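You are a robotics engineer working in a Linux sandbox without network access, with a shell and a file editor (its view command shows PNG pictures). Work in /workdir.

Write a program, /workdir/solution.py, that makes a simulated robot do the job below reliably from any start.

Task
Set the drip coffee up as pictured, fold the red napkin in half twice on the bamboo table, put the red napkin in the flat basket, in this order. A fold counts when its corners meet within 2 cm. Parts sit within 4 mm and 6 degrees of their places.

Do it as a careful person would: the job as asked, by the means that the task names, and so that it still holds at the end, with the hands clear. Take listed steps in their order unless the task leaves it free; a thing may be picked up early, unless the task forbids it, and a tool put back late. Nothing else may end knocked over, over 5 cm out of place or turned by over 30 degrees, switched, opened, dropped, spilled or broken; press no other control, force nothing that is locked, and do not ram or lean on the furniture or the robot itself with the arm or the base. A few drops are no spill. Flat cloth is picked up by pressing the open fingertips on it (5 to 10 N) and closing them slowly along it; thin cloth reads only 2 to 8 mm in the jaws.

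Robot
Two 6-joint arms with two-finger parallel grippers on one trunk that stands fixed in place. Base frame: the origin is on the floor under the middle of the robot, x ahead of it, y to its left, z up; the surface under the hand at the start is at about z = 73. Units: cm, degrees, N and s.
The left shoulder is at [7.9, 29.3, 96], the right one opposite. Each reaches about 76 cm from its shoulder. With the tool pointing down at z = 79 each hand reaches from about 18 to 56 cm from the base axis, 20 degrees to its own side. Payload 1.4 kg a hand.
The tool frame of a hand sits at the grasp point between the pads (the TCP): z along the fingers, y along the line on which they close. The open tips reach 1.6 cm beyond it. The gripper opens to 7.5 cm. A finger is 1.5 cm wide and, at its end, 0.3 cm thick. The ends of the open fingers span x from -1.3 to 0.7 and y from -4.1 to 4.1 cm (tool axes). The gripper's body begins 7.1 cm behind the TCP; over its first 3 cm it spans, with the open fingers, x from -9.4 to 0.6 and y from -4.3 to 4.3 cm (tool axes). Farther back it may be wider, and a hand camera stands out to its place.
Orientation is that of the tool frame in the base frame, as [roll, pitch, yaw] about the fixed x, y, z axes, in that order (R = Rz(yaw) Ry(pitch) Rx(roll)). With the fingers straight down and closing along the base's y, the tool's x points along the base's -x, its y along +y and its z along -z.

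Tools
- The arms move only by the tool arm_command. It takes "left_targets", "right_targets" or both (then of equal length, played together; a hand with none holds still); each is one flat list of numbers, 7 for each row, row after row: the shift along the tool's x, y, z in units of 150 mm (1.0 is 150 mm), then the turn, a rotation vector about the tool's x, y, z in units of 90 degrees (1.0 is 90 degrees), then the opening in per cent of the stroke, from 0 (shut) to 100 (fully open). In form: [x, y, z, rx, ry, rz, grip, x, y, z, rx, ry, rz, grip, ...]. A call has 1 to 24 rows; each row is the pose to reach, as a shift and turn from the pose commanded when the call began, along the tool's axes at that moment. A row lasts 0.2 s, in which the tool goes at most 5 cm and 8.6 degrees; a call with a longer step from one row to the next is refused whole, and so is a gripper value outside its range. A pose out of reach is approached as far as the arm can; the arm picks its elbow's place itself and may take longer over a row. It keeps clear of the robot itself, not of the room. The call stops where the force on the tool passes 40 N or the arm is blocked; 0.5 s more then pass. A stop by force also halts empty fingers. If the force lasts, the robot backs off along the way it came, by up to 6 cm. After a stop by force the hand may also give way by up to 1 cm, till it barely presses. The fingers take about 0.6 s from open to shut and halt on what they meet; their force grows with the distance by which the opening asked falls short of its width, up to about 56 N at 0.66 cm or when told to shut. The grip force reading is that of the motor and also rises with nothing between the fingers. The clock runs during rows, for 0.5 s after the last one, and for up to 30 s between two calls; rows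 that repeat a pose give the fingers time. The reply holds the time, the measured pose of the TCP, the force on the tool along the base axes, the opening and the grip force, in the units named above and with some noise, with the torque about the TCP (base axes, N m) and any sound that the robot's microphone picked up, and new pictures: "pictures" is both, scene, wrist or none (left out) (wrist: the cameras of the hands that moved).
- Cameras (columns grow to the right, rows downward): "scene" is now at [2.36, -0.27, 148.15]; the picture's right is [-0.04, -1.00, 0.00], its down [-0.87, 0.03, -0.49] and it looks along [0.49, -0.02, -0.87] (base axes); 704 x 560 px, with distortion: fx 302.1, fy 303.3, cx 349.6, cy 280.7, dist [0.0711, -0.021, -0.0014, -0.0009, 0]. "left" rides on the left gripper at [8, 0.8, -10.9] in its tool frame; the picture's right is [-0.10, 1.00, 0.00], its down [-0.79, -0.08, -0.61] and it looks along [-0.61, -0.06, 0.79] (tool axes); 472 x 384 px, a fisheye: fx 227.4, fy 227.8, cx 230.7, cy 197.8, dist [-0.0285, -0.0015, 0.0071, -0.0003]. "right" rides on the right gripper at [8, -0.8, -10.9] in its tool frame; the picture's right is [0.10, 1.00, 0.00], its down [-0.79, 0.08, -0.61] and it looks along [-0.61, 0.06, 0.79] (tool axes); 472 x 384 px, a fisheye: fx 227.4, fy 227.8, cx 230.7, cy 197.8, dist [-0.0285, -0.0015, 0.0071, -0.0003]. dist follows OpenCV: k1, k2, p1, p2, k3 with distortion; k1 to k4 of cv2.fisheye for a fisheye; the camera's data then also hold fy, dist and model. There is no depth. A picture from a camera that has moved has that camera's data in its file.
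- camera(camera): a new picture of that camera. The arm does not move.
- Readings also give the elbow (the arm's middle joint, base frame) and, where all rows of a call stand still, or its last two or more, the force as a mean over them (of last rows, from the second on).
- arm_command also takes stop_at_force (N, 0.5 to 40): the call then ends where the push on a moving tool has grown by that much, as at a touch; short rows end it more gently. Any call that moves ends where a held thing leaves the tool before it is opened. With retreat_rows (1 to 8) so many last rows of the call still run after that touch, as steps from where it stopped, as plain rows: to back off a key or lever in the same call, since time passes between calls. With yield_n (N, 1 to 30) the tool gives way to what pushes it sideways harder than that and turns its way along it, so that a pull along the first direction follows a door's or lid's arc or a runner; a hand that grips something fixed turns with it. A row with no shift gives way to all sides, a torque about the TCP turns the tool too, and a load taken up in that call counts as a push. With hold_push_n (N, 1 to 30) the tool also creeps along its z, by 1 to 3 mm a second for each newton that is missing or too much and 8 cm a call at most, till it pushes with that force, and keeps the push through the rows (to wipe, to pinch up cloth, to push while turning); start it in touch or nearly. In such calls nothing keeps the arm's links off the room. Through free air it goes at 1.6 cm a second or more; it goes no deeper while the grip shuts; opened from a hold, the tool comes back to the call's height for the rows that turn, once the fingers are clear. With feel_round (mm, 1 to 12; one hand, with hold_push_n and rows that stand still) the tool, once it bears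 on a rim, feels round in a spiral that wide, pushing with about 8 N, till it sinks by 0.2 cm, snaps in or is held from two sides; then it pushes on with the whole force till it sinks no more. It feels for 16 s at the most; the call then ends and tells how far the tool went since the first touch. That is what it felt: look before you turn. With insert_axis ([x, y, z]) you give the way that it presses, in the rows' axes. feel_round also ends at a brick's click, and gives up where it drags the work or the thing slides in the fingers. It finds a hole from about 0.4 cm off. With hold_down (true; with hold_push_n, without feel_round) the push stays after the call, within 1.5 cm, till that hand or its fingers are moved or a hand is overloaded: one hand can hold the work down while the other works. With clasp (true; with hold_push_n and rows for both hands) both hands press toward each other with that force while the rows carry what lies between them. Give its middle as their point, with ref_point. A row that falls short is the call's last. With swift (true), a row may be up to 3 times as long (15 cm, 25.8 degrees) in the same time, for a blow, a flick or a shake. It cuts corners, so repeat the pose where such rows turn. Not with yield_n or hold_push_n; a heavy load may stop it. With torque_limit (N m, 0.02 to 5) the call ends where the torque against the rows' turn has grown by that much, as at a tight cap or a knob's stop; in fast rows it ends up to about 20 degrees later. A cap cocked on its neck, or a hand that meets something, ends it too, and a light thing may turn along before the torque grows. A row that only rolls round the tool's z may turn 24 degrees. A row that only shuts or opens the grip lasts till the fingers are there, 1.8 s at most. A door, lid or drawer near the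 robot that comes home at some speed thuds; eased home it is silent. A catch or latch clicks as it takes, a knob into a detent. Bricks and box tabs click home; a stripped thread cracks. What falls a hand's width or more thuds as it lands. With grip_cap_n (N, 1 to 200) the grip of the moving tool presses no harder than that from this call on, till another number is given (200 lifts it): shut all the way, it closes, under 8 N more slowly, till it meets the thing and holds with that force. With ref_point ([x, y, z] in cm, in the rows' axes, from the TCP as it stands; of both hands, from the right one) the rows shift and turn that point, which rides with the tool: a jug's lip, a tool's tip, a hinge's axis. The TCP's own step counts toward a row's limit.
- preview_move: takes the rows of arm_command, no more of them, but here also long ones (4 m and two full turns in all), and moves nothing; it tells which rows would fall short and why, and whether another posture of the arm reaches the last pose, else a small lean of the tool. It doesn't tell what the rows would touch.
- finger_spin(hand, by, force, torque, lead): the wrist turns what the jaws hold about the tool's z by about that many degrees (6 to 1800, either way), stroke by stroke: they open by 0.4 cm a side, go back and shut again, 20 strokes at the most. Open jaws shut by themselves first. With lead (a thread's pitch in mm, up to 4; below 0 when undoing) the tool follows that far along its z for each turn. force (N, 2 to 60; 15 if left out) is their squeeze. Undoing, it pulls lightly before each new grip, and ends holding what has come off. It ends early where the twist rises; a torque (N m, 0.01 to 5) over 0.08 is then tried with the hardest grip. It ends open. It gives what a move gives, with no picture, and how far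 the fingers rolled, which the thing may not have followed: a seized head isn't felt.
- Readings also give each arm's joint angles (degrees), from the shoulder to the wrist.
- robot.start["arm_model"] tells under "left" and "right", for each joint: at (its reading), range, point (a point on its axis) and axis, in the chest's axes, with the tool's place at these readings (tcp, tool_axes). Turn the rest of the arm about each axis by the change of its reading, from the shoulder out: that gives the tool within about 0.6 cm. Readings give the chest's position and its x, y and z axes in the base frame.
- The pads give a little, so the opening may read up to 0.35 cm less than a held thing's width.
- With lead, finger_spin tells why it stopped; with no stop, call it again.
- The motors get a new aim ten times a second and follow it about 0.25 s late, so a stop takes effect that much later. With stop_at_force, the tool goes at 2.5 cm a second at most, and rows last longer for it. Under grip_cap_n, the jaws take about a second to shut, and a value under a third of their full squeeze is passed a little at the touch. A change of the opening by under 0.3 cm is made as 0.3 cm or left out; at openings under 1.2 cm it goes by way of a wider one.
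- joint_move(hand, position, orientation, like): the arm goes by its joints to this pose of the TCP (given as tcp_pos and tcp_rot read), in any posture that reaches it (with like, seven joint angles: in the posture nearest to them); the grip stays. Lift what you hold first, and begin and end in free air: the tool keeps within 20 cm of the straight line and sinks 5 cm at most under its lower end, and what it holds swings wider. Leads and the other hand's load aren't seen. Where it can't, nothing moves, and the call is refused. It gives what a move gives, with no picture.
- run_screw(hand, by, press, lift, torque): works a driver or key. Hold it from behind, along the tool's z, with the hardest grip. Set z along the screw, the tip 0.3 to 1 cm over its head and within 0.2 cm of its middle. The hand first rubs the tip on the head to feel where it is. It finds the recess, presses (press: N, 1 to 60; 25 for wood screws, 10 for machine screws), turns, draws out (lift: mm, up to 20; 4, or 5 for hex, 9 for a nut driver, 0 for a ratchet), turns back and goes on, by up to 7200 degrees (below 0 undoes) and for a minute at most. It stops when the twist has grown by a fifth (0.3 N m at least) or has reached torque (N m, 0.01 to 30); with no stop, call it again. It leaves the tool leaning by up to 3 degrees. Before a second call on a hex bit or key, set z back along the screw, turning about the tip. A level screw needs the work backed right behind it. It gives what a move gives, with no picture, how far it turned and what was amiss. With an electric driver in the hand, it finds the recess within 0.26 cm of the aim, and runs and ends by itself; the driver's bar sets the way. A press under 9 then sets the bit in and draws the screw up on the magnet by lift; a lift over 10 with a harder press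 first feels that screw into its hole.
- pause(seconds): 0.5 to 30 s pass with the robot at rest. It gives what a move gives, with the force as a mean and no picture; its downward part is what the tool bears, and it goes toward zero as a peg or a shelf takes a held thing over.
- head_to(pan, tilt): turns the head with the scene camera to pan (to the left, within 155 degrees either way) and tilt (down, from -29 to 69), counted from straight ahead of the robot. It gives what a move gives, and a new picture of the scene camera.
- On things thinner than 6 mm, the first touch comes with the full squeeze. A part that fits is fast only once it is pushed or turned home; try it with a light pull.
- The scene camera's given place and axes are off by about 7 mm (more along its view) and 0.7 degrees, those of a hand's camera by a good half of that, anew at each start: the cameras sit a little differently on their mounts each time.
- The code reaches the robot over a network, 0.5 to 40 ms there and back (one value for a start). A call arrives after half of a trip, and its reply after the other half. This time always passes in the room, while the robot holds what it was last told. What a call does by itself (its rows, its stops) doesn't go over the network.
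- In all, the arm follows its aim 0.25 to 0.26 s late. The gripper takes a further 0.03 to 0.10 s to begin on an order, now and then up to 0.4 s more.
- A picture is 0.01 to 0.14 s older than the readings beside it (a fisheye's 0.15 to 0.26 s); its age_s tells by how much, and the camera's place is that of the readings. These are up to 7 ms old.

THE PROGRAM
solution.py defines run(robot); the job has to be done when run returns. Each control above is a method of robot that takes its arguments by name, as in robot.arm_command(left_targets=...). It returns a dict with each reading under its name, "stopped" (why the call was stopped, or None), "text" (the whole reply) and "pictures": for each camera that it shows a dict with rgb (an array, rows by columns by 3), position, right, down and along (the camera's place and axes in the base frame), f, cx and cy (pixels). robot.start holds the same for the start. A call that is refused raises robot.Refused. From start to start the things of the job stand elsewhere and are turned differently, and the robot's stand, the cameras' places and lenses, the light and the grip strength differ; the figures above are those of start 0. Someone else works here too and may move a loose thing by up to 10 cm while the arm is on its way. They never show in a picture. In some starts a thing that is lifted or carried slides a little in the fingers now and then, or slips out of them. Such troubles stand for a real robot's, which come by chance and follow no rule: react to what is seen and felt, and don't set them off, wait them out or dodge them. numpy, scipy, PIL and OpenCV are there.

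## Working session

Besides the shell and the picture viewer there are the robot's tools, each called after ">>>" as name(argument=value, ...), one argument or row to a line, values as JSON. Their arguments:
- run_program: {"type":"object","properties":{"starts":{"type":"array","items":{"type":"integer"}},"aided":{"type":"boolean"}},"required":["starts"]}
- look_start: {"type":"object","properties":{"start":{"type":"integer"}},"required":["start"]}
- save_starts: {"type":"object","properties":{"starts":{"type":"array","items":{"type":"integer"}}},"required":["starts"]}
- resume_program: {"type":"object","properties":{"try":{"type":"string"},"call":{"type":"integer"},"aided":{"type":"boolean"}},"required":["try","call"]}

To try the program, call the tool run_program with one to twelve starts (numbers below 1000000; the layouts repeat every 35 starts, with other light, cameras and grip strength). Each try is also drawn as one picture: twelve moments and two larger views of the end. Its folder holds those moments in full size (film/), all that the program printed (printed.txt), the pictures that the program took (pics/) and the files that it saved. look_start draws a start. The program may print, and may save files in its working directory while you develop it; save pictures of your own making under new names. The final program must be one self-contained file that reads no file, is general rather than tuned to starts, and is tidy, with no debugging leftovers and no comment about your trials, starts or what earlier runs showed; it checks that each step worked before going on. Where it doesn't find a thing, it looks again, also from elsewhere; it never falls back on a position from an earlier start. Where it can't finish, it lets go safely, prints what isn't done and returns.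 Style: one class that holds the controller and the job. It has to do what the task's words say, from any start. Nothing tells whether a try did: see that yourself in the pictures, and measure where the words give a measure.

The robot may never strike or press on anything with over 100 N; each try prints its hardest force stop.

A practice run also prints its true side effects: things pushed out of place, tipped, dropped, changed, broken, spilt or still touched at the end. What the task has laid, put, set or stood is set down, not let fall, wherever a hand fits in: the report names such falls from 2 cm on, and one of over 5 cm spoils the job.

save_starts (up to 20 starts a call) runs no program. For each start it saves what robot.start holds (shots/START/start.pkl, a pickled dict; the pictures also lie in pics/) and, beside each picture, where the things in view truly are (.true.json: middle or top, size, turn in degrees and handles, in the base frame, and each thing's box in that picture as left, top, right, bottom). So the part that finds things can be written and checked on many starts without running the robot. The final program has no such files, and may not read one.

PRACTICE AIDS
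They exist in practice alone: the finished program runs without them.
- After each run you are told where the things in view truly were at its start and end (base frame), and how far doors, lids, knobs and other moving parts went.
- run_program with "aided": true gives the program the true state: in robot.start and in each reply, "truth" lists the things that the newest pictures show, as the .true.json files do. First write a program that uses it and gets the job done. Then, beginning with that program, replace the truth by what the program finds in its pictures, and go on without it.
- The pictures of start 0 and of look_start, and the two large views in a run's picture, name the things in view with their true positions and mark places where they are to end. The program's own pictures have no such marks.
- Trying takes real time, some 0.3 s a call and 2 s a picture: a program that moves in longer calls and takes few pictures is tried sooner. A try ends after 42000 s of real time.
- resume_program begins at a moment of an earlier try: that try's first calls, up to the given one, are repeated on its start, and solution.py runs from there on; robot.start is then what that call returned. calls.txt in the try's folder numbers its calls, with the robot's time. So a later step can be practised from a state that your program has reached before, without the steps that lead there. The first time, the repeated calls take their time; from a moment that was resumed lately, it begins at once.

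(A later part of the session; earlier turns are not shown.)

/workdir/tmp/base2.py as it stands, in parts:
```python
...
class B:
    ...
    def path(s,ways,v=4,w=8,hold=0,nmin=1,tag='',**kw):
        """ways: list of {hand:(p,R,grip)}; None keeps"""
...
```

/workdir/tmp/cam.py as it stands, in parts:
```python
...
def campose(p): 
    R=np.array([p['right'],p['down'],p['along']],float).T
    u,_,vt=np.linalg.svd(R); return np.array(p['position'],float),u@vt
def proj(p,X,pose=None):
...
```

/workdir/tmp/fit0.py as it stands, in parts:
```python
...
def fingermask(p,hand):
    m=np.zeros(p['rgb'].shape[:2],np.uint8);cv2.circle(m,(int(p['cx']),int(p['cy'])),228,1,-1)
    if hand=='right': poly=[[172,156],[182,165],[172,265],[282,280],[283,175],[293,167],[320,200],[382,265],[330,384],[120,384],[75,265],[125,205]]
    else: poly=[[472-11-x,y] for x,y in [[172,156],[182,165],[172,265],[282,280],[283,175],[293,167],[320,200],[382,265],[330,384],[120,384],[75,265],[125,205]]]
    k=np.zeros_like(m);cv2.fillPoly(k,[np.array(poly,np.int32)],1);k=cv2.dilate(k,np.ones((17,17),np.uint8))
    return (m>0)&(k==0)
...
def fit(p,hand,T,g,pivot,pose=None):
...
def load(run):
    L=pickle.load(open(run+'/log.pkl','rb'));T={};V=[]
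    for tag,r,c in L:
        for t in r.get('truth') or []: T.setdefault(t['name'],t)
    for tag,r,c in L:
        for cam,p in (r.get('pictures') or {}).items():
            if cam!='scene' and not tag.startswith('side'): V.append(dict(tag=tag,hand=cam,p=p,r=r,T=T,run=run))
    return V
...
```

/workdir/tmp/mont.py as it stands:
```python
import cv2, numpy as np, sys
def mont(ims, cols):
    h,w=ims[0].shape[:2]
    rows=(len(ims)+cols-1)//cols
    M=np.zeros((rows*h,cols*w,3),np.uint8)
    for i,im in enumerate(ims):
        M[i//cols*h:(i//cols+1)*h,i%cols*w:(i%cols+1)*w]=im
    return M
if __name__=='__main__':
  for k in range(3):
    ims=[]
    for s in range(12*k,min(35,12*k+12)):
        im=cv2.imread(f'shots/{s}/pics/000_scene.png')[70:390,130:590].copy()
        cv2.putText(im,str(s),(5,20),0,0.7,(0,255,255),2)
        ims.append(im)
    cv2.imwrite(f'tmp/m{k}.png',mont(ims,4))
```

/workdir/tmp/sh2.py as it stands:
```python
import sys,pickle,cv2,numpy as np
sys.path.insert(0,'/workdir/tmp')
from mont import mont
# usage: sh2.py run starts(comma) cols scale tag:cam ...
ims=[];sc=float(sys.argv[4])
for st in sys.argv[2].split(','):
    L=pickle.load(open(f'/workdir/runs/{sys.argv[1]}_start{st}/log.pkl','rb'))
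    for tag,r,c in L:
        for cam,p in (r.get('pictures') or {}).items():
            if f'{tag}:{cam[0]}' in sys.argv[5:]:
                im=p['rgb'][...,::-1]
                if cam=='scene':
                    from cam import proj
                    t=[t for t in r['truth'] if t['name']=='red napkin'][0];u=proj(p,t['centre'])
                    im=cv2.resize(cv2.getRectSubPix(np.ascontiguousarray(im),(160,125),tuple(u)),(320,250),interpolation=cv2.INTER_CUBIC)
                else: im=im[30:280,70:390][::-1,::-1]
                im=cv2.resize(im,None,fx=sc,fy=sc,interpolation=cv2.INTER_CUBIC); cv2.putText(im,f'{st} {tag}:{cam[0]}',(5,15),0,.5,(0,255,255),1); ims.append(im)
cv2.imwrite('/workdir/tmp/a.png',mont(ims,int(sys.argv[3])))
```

View /workdir/tmp/b.png

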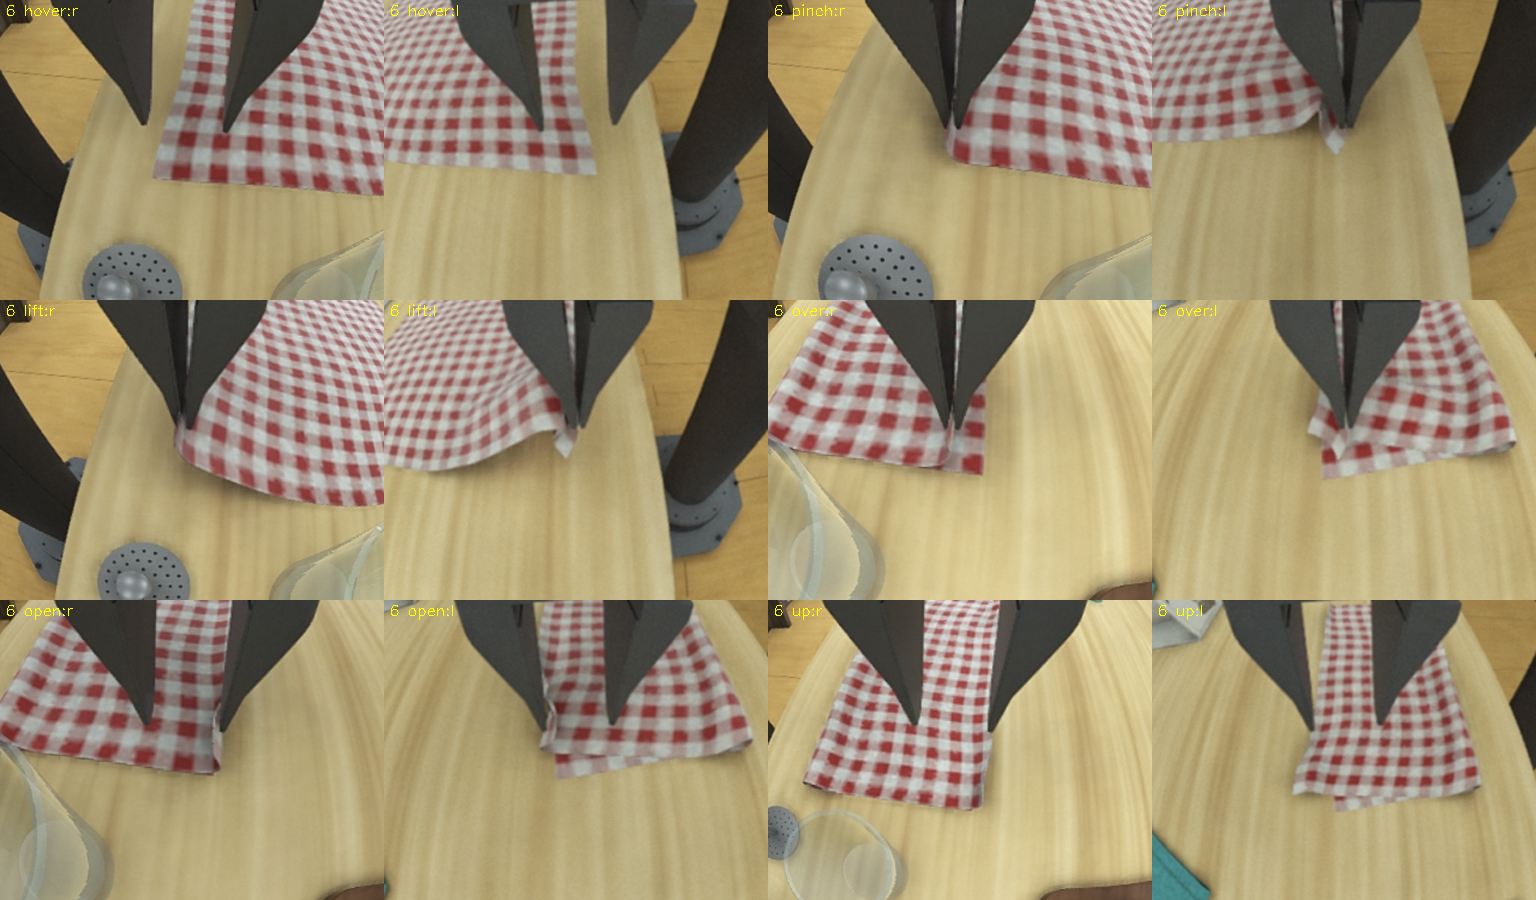

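View /workdir/tmp/a.png

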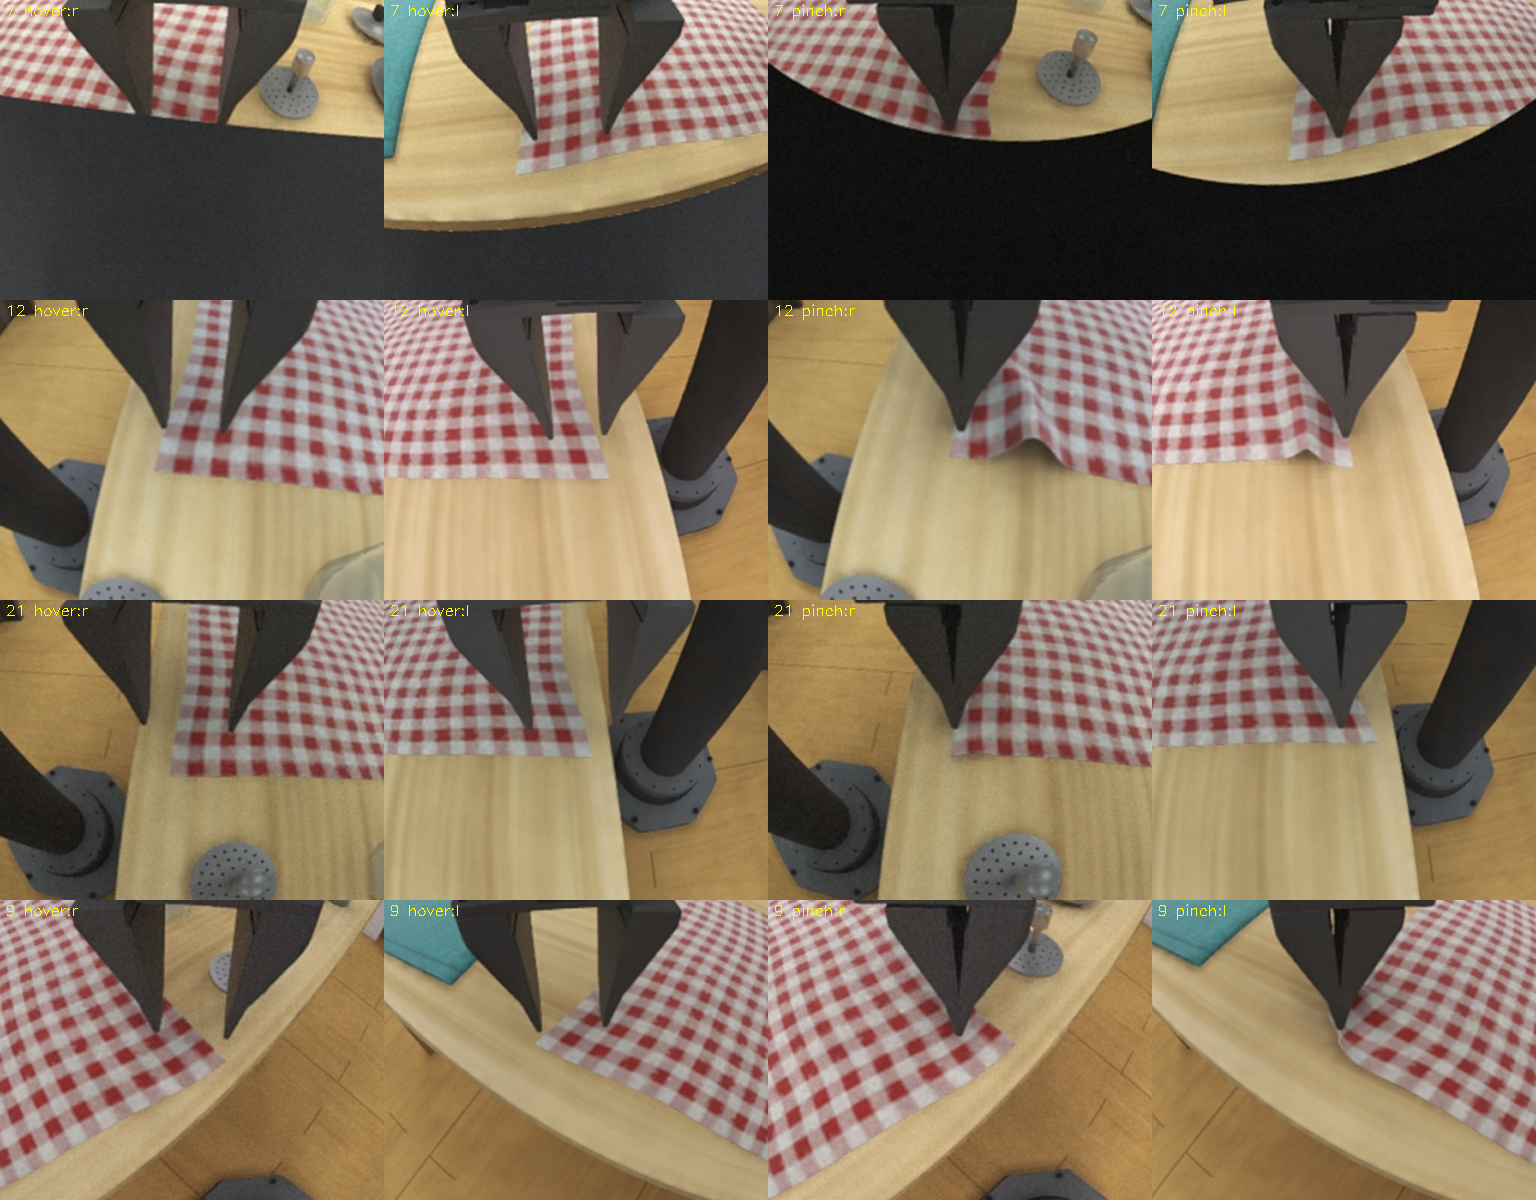

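```bash
cd /workdir
cat tmp/err1.py; python3 tmp/err1.py 2>&1 | cut -c1-200 | tail -30; python3 - <<'E'
import pickle
L=pickle.load(open('/workdir/runs/009_start6/log.pkl','rb'))
r=L[5][1]; print({k:v for k,v in r.items() if k not in('pictures','truth','text')}); print(r['text'])
r=L[4][1]; print({k:v for k,v in r['pictures']['left'].items() if k!='rgb'})
E
```

```text
import pickle,numpy as np,sys
sys.path.insert(0,'/workdir/tmp')
from cam import *
from fit0 import resid
from scipy.optimize import least_squares
import kin
np.set_printoptions(precision=2,suppress=True,linewidth=170,sign=' ',floatmode='fixed')
V,g=pickle.load(open('tmp/V.pkl','rb'))
def torque(h,q):
    m=[0,1.5,1.0,.5,.4,.7]
    def U(q):
        p,R,P=kin.fk(h,q,True); return 1.5*(P[1]+P[2])[2]/2+1.0*(P[2]+P[3])[2]/2+.5*(P[3]+P[4])[2]/2+.9*(p+R@[-3,0,-9])[2]
    return np.array([(U(q+np.eye(6)[i]*.01)-U(q))/np.radians(.01) for i in range(6)])*-.0981
for run in ['runs/004_start18','runs/004_start0']:
  for h in ['right','left']:
    W=[v for v in V if v['run']==run and v['hand']==h]
    prev=None
    for v in W:
        r=v['r'];p=np.array(r[h+'_tcp_pos']);R=Ro.from_euler('xyz',r[h+'_tcp_rot'],degrees=True).as_matrix()
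        t0,R0=campose(v['p']);v['q']=kin.ik(h,p,R);v['mount']=(R.T@(t0-p),R.T@R0);v['tau']=torque(h,v['q'])
        v['dir']=np.zeros(6) if prev is None else np.sign(v['q']-prev);prev=v['q']
    W=[v for v in W if v['n']>100 and v['frac']>.7]
    def pose(v,x,mode):
        dq=x[:6].copy()
        if mode>=1: dq+=x[12:18]*v['tau']
        if mode>=2: dq+=x[18:24]*v['dir']
        p,R=kin.fk(h,v['q']+dq);return p+R@(v['mount'][0]+x[6:9]),R@Ro.from_rotvec(x[9:12],degrees=True).as_matrix()@v['mount'][1]
    for mode in (0,1,2):
        f=lambda x:np.concatenate([resid(v['p'],v['T'],g,pose(v,x,mode),v['M'],v['pose'][0]) for v in W]+[x*np.r_[[.5]*6,[4]*6,[1]*12]])
        r=least_squares(f,np.zeros(24),loss='soft_l1');x=r.x
        E=[]
        for v in W:
            t,R=pose(v,x,mode);Q=v['pose'][1]@R.T;p=np.array(v['r'][h+'_tcp_pos']);E.append(np.r_[Q@(p-t)+v['pose'][0]-p,Ro.from_matrix(Q).as_rotvec(degrees=True)])
        print(run[-7:],h,mode,'med px %.2f'%np.median(abs(r.fun)),'dq',x[:6],'mount',x[6:12],'\n    sag',x[12:18],'dir',x[18:],'rms',np.std(E,0))
start18 right 0 med px 0.64 dq [ 0.06  1.10 -0.33  0.81  1.19  2.47] mount [-0.10 -0.14 -1.04 -0.55  0.20  0.39] 
    sag [ 0.00  0.00  0.00  0.00  0.00  0.00] dir [ 0.00  0.00  0.00  0.00  0.00  0.00] rms [ 0.12  0.15  0.09  0.24  0.13  0.14]
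start18 right 1 med px 0.59 dq [ 0.06  1.54 -1.08  1.23  1.21  2.59] mount [ 0.00 -0.16 -0.86 -0.56  0.08  0.27] 
    sag [-0.00 -0.04  0.04  0.20 -0.12  0.12] dir [ 0.00  0.00  0.00  0.00  0.00  0.00] rms [ 0.10  0.14  0.06  0.21  0.14  0.14]
start18 right 2 med px 0.42 dq [ 0.12  1.48 -1.83  1.54  1.30  2.82] mount [ 0.11 -0.18 -0.57 -0.56 -0.03  0.14] 
    sag [ 0.00 -0.03  0.13  0.30  0.54  0.08] dir [-0.18  0.02  0.05  0.01 -0.05 -0.08] rms [ 0.08  0.09  0.06  0.22  0.16  0.15]
start18 left 0 med px 0.42 dq [ 0.06  0.67  0.06 -0.07 -0.10 -3.60] mount [-0.28 -0.36 -0.18  0.03 -0.62  0.09] 
    sag [ 0.00  0.00  0.00  0.00  0.00  0.00] dir [ 0.00  0.00  0.00  0.00  0.00  0.00] rms [ 0.07  0.09  0.09  0.20  0.19  0.15]
start18 left 1 med px 0.39 dq [ 0.06 -0.18  2.37 -0.28 -0.10 -3.64] mount [-0.33 -0.38  0.13 -0.00 -0.69  0.08] 
    sag [ 0.00  0.03 -0.39  0.82  1.90 -0.03] dir [ 0.00  0.00  0.00  0.00  0.00  0.00] rms [ 0.05  0.07  0.08  0.16  0.14  0.15]
start18 left 2 med px 0.29 dq [ 0.17 -0.39  3.75 -0.52  0.01 -3.50] mount [-0.27 -0.38  0.29 -0.04 -0.53  0.08] 
    sag [-0.00  0.04 -0.64  1.18  0.95 -0.01] dir [-0.09 -0.05 -0.02  0.03 -0.02 -0.05] rms [ 0.06  0.07  0.07  0.15  0.17  0.14]
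_start0 right 0 med px 1.10 dq [-2.04  1.52  0.09  1.92 -2.02  0.04] mount [-0.82 -0.74 -0.73 -1.10  0.79 -0.36] 
    sag [ 0.00  0.00  0.00  0.00  0.00  0.00] dir [ 0.00  0.00  0.00  0.00  0.00  0.00] rms [ 0.18  0.36  0.23  0.77  0.37  0.21]
_start0 right 1 med px 0.80 dq [-2.01  4.22 -1.93  4.70 -1.99 -0.15] mount [-0.15 -0.51  0.13 -0.60 -0.21 -0.27] 
    sag [-0.00 -0.19 -0.30  1.56 -0.04 -0.06] dir [ 0.00  0.00  0.00  0.00  0.00  0.00] rms [ 0.16  0.28  0.09  0.46  0.45  0.13]
_start0 right 2 med px 0.77 dq [-1.88  4.57 -2.66  4.39 -1.82 -0.00] mount [-0.14 -0.61  0.15 -0.80 -0.34 -0.31] 
    sag [ 0.00 -0.24 -0.07  1.38 -0.35 -0.12] dir [-0.21  0.07 -0.02  0.06 -0.06 -0.03] rms [ 0.20  0.20  0.08  0.46  0.53  0.15]
_start0 left 0 med px 0.50 dq [-0.21  0.80  0.69 -0.08  0.78 -1.21] mount [-0.05 -0.21 -0.38 -0.07 -0.07  0.04] 
    sag [ 0.00  0.00  0.00  0.00  0.00  0.00] dir [ 0.00  0.00  0.00  0.00  0.00  0.00] rms [ 0.07  0.16  0.10  0.34  0.21  0.09]
_start0 left 1 med px 0.40 dq [-0.08  1.62 -1.20  1.13  0.77 -1.18] mount [ 0.14 -0.13  0.17 -0.14 -0.34  0.05] 
    sag [ 0.00 -0.07  0.10  0.88  1.05  0.00] dir [ 0.00  0.00  0.00  0.00  0.00  0.00] rms [ 0.08  0.15  0.09  0.30  0.18  0.09]
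_start0 left 2 med px 0.35 dq [-0.20  2.47 -0.26  0.72  0.62 -1.39] mount [ 0.08 -0.22 -0.12 -0.20 -0.43  0.06] 
    sag [ 0.00 -0.13 -0.06  0.86  0.73 -0.01] dir [-0.08 -0.06 -0.13 -0.04 -0.14 -0.08] rms [ 0.07  0.14  0.09  0.30  0.20  0.07]
{'stopped': None, 'clock': 9.0, 'left_tcp_pos': [31.01, 21.1, 75.07], 'left_tcp_rot': [-179.9, 0.0, 90.8], 'left_force': [-0.2, -0.1, 0.8], 'left_moment': [0.02, 0.01, 0.01], 'left_finger_gap': 3.7, 'left_finger_force': 0.1, 'left_joint angles': [27.9, 26.5, 0.0, 131.8, 21.8, 90.0, -61.3], 'left_elbow': [18.21, 23.49, 119.6], 'right_tcp_pos': [31.36, -5.19, 75.13], 'right_tcp_rot': [-179.9, 0.2, -89.2], 'right_force': [0.7, 0.1, 0.4], 'right_moment': [-0.01, 0.01, 0.04], 'right_finger_gap': 3.7, 'right_finger_force': 0.1, 'right_joint angles': [49.1, 41.6, 0.0, 103.3, 34.9, 90.0, -41.7], 'right_elbow': [18.82, -15.19, 115.82], "left joints allow a turn about the tool's z of": [50.0, -190.0], "right joints allow a turn about the tool's z of": [170.0, -70.0], 'chest position': [-0.01, 0.01, 96.02], 'chest axes': [[1.0, 0.0, 0.0], [0.0, 1.0, 0.0], [0.0, 0.0, 1.0]], 'head pan, tilt': [5.1, 59.9], 'wall': 1798413283.3419957}
clock: 9.0
left_tcp_pos: [31.01, 21.1, 75.07]
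left_tcp_rot: [-179.9, 0.0, 90.8]
left_force: [-0.2, -0.1, 0.8]
left_moment: [0.02, 0.01, 0.01]
left_finger_gap: 3.7
left_finger_force: 0.1
left_joint angles: [27.9, 26.5, 0.0, 131.8, 21.8, 90.0, -61.3]
left_elbow: [18.21, 23.49, 119.6]
right_tcp_pos: [31.36, -5.19, 75.13]
right_tcp_rot: [-179.9, 0.2, -89.2]
right_force: [0.7, 0.1, 0.4]
right_moment: [-0.01, 0.01, 0.04]
right_finger_gap: 3.7
right_finger_force: 0.1
right_joint angles: [49.1, 41.6, 0.0, 103.3, 34.9, 90.0, -41.7]
right_elbow: [18.82, -15.19, 115.82]
left joints allow a turn about the tool's z of: [50.0, -190.0]
right joints allow a turn about the tool's z of: [170.0, -70.0]
chest position: [-0.01, 0.01, 96.02]
chest axes: [[1.0, 0.0, 0.0], [0.0, 1.0, 0.0], [0.0, 0.0, 1.0]]
head pan, tilt: [5.1, 59.9]
{'position': array([31.34, 29.12, 87.82]), 'right': array([ 0.9968, -0.0792, -0.001 ]), 'down': array([-0.062 , -0.7881,  0.6125]), 'along': array([-0.0494, -0.6105, -0.7905]), 'f': 227.4, 'cx': 230.7, 'cy': 197.8, 'fy': 227.8, 'dist': array([-0.0285, -0.0015,  0.0071, -0.0003]), 'model': 'fisheye', 'age_s': 0.202}
```

```bash
cd /workdir && cat > tmp/prof.py <<'E'
import pickle,cv2,numpy as np,sys
sys.path.insert(0,'/workdir/tmp')
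from fit0 import *
V,g=pickle.load(open('tmp/V.pkl','rb'))
V=[v for v in V if v['n']>80 and v['frac']>.7]
for s in (39,40,42,58,62,63):
    L=pickle.load(open(f'runs/008_start{s}/log.pkl','rb'));T={}
    for tag,r,c in L:
        for t in r.get('truth') or []: T[t['name']]=t
        p=(r.get('pictures') or {}).get('right')
        if p is not None and tag!='start':
            pose,M,e=fit(p,'right',T,g,np.array(r['right_tcp_pos']))
            if (abs(e)<1).sum()>40 and (abs(e)<1).mean()>.7: V.append(dict(tag=tag,hand='right',p=p,r=r,T=dict(T),run=f'008_{s}',pose=pose))
pickle.dump(V,open('tmp/V2.pkl','wb'));print(len(V))
E
python3 tmp/prof.py; cat > tmp/prof2.py <<'E'
import pickle,cv2,numpy as np,sys
sys.path.insert(0,'/workdir/tmp')
from fit0 import *
V=pickle.load(open('tmp/V2.pkl','rb'))
def side(v,c,H,W=4.2,k=45):
    t=v['pose'][0];d=c-t[:2];d/=np.linalg.norm(d);e=np.array([d[1],-d[0]])
    r,z=np.meshgrid(np.arange(-W,W,1/k),np.arange(H,-3,-1/k))
    X=np.dstack([c[0]+r*e[0],c[1]+r*e[1],73+z]);uv=proj(v['p'],X,v['pose']).astype(np.float32)
    im=cv2.remap(v['p']['rgb'],uv[...,0],uv[...,1],cv2.INTER_CUBIC)[...,::-1].copy()
    for zz in range(0,9):
        for rr in range(-4,5): cv2.circle(im,(int((rr+W)*k),int((H-zz)*k)),1,(0,0,255),-1)
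    return im
ims=[]
for n in sys.argv[1:]:
    n=[k for k in V[0]['T'] if n in k][0];C=[]
    for v in V:
        c=np.array(v['T'][n]['centre']);d=v['pose'][0]-c;el=np.degrees(np.arctan2(d[2],np.hypot(*d[:2])))
        uv=proj(v['p'],c+np.array([[0,0,-3],[0,0,3.]]),v['pose']);m=fingermask(v['p'],v['hand'])
        if all(10<u[1]<374 and 10<u[0]<460 and m[int(u[1]),int(u[0])] for u in uv): C.append((np.linalg.norm(d)+el*.35,el,np.linalg.norm(d),v))
    C.sort(key=lambda x:x[0])
    for _,el,d,v in C[:4]:
        im=side(v,np.array(v['T'][n]['centre'][:2]),9);cv2.putText(im,'el%d d%d'%(el,d),(5,15),0,.5,(255,0,0));ims.append(im)
cv2.imwrite('tmp/a.png',mont(ims,4))
E
python3 tmp/prof2.py tumbler "phin cup"; cp tmp/a.png tmp/b.png; python3 tmp/prof2.py press lid pot "tea cup"; python3 -c "
import cv2,numpy as np;a=cv2.imread('tmp/a.png');cv2.imwrite('tmp/a.png',np.vstack([a[i*540+130:i*540+490] for i in range(4)]))"
```

```text
101
```

View /workdir/tmp/b.png

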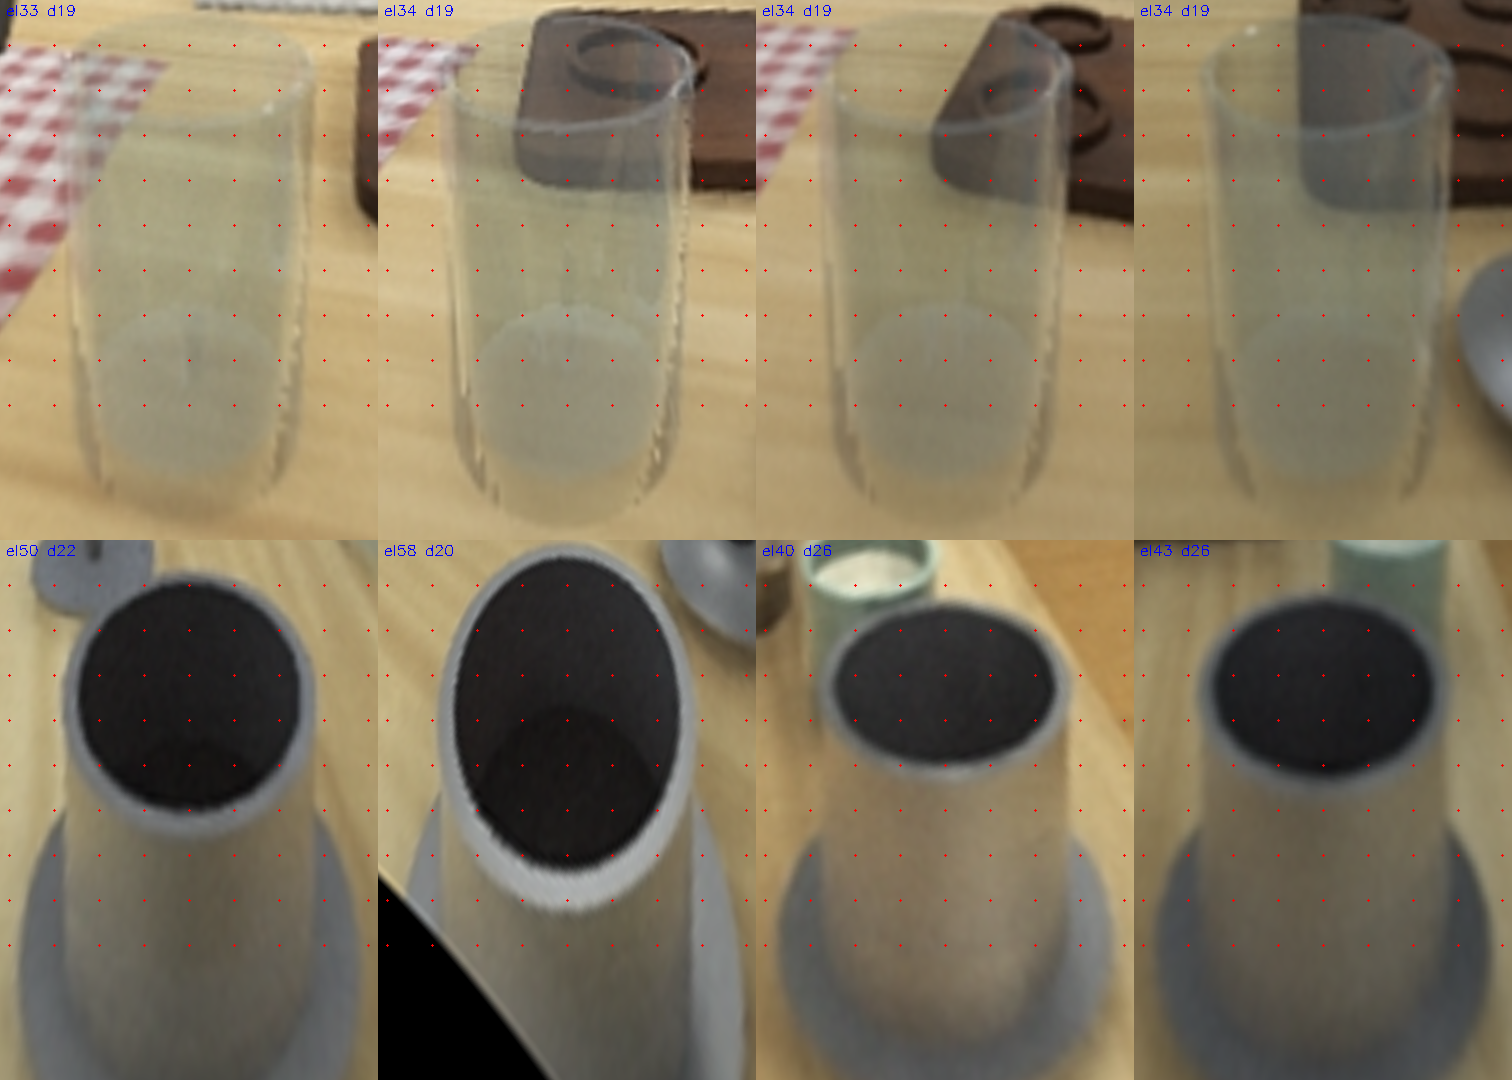

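View /workdir/tmp/a.png

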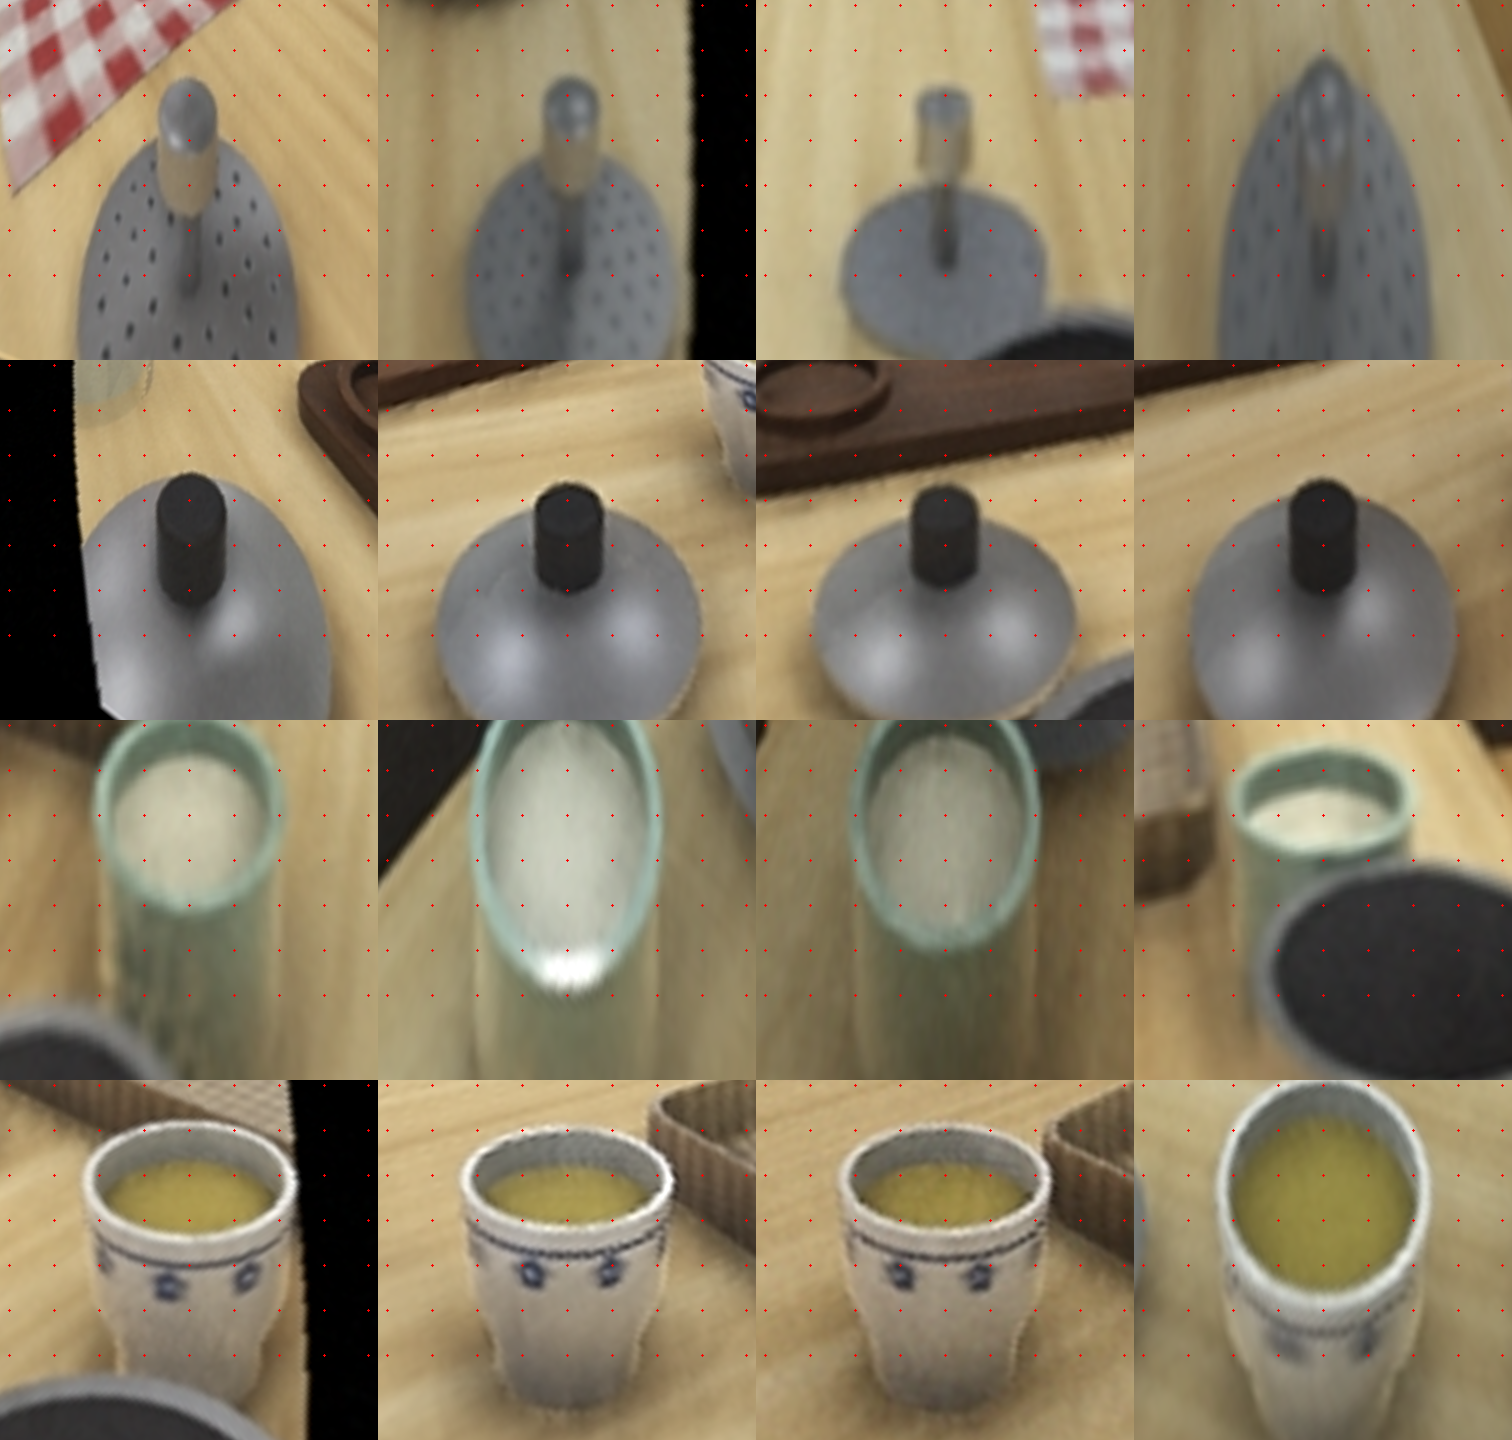

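```bash
cd /workdir && cat > tmp/fing0.py <<'E'
import pickle,cv2,numpy as np,sys
sys.path.insert(0,'/workdir/tmp')
from cam import *
from mont import mont
def tool(r,h): return np.array(r[h+'_tcp_pos']),Ro.from_euler('xyz',r[h+'_tcp_rot'],degrees=True).as_matrix()
def mount(r,h):
    p,R=tool(r,h);t,C=campose(r['pictures'][h]);return R.T@(t-p),R.T@C
if __name__=='__main__':
  ims=[]
  for s in range(0,35,9):
    S=pickle.load(open(f'shots/{s}/start.pkl','rb'))
    for h in('left','right'):
        m=mount(S,h);p=S['pictures'][h];print(s,h,m[0].round(2),m[1][:,2].round(3),p['f'],p['cx'],p['cy'],p['dist'],S[h+'_finger_gap'])
  L=pickle.load(open('runs/009_start21/log.pkl','rb'))
  for tag,r,c in L:
    if tag in('start','hover','up','pinch') and 'right' in (r.get('pictures') or {}):
        p=r['pictures']['right'];m=mount(r,'right');g=r['right_finger_gap']/2
        im=np.clip((p['rgb']/255.)**.55*255,0,255).astype(np.uint8)[...,::-1];sc=2.3
        im=cv2.resize(im,None,fx=sc,fy=sc,interpolation=cv2.INTER_CUBIC)
        for s in(1,-1):
            for z in np.arange(1.6,-7,-1):
                for y in range(0,5):
                    u=proj(p,[.5,s*(g+y),z],m);cv2.circle(im,tuple(np.round((u+.5)*sc-.5).astype(int)),1,(0,0,255),-1)
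        ims.append(im[int(130*sc):int(340*sc),int(65*sc):int(395*sc)])
  cv2.imwrite('tmp/a.png',mont(ims,2))
E
python3 tmp/fing0.py
```

```text
0 left [  7.93   0.81 -11.05] [-0.61  -0.059  0.79 ] 227.4 230.7 197.8 [-0.0285 -0.0015  0.0071 -0.0003] 7.52
0 right [  7.96  -0.75 -10.94] [-0.611  0.06   0.789] 227.4 230.7 197.8 [-0.0285 -0.0015  0.0071 -0.0003] 7.52
9 left [  8.01   0.67 -11.08] [-0.608 -0.061  0.791] 227.4 230.7 197.8 [-0.0285 -0.0015  0.0071 -0.0003] 7.5
9 right [  8.    -0.89 -10.95] [-0.608  0.06   0.792] 227.4 230.7 197.8 [-0.0285 -0.0015  0.0071 -0.0003] 7.5
18 left [  7.93   0.69 -11.07] [-0.609 -0.06   0.791] 227.4 230.7 197.8 [-0.0285 -0.0015  0.0071 -0.0003] 7.51
18 right [  7.92  -0.88 -10.99] [-0.609  0.059  0.791] 227.4 230.7 197.8 [-0.0285 -0.0015  0.0071 -0.0003] 7.51
27 left [  8.05   0.92 -11.08] [-0.609 -0.059  0.791] 227.4 230.7 197.8 [-0.0285 -0.0015  0.0071 -0.0003] 7.5
27 right [  8.02  -0.69 -10.95] [-0.61  0.06  0.79] 227.4 230.7 197.8 [-0.0285 -0.0015  0.0071 -0.0003] 7.5
```

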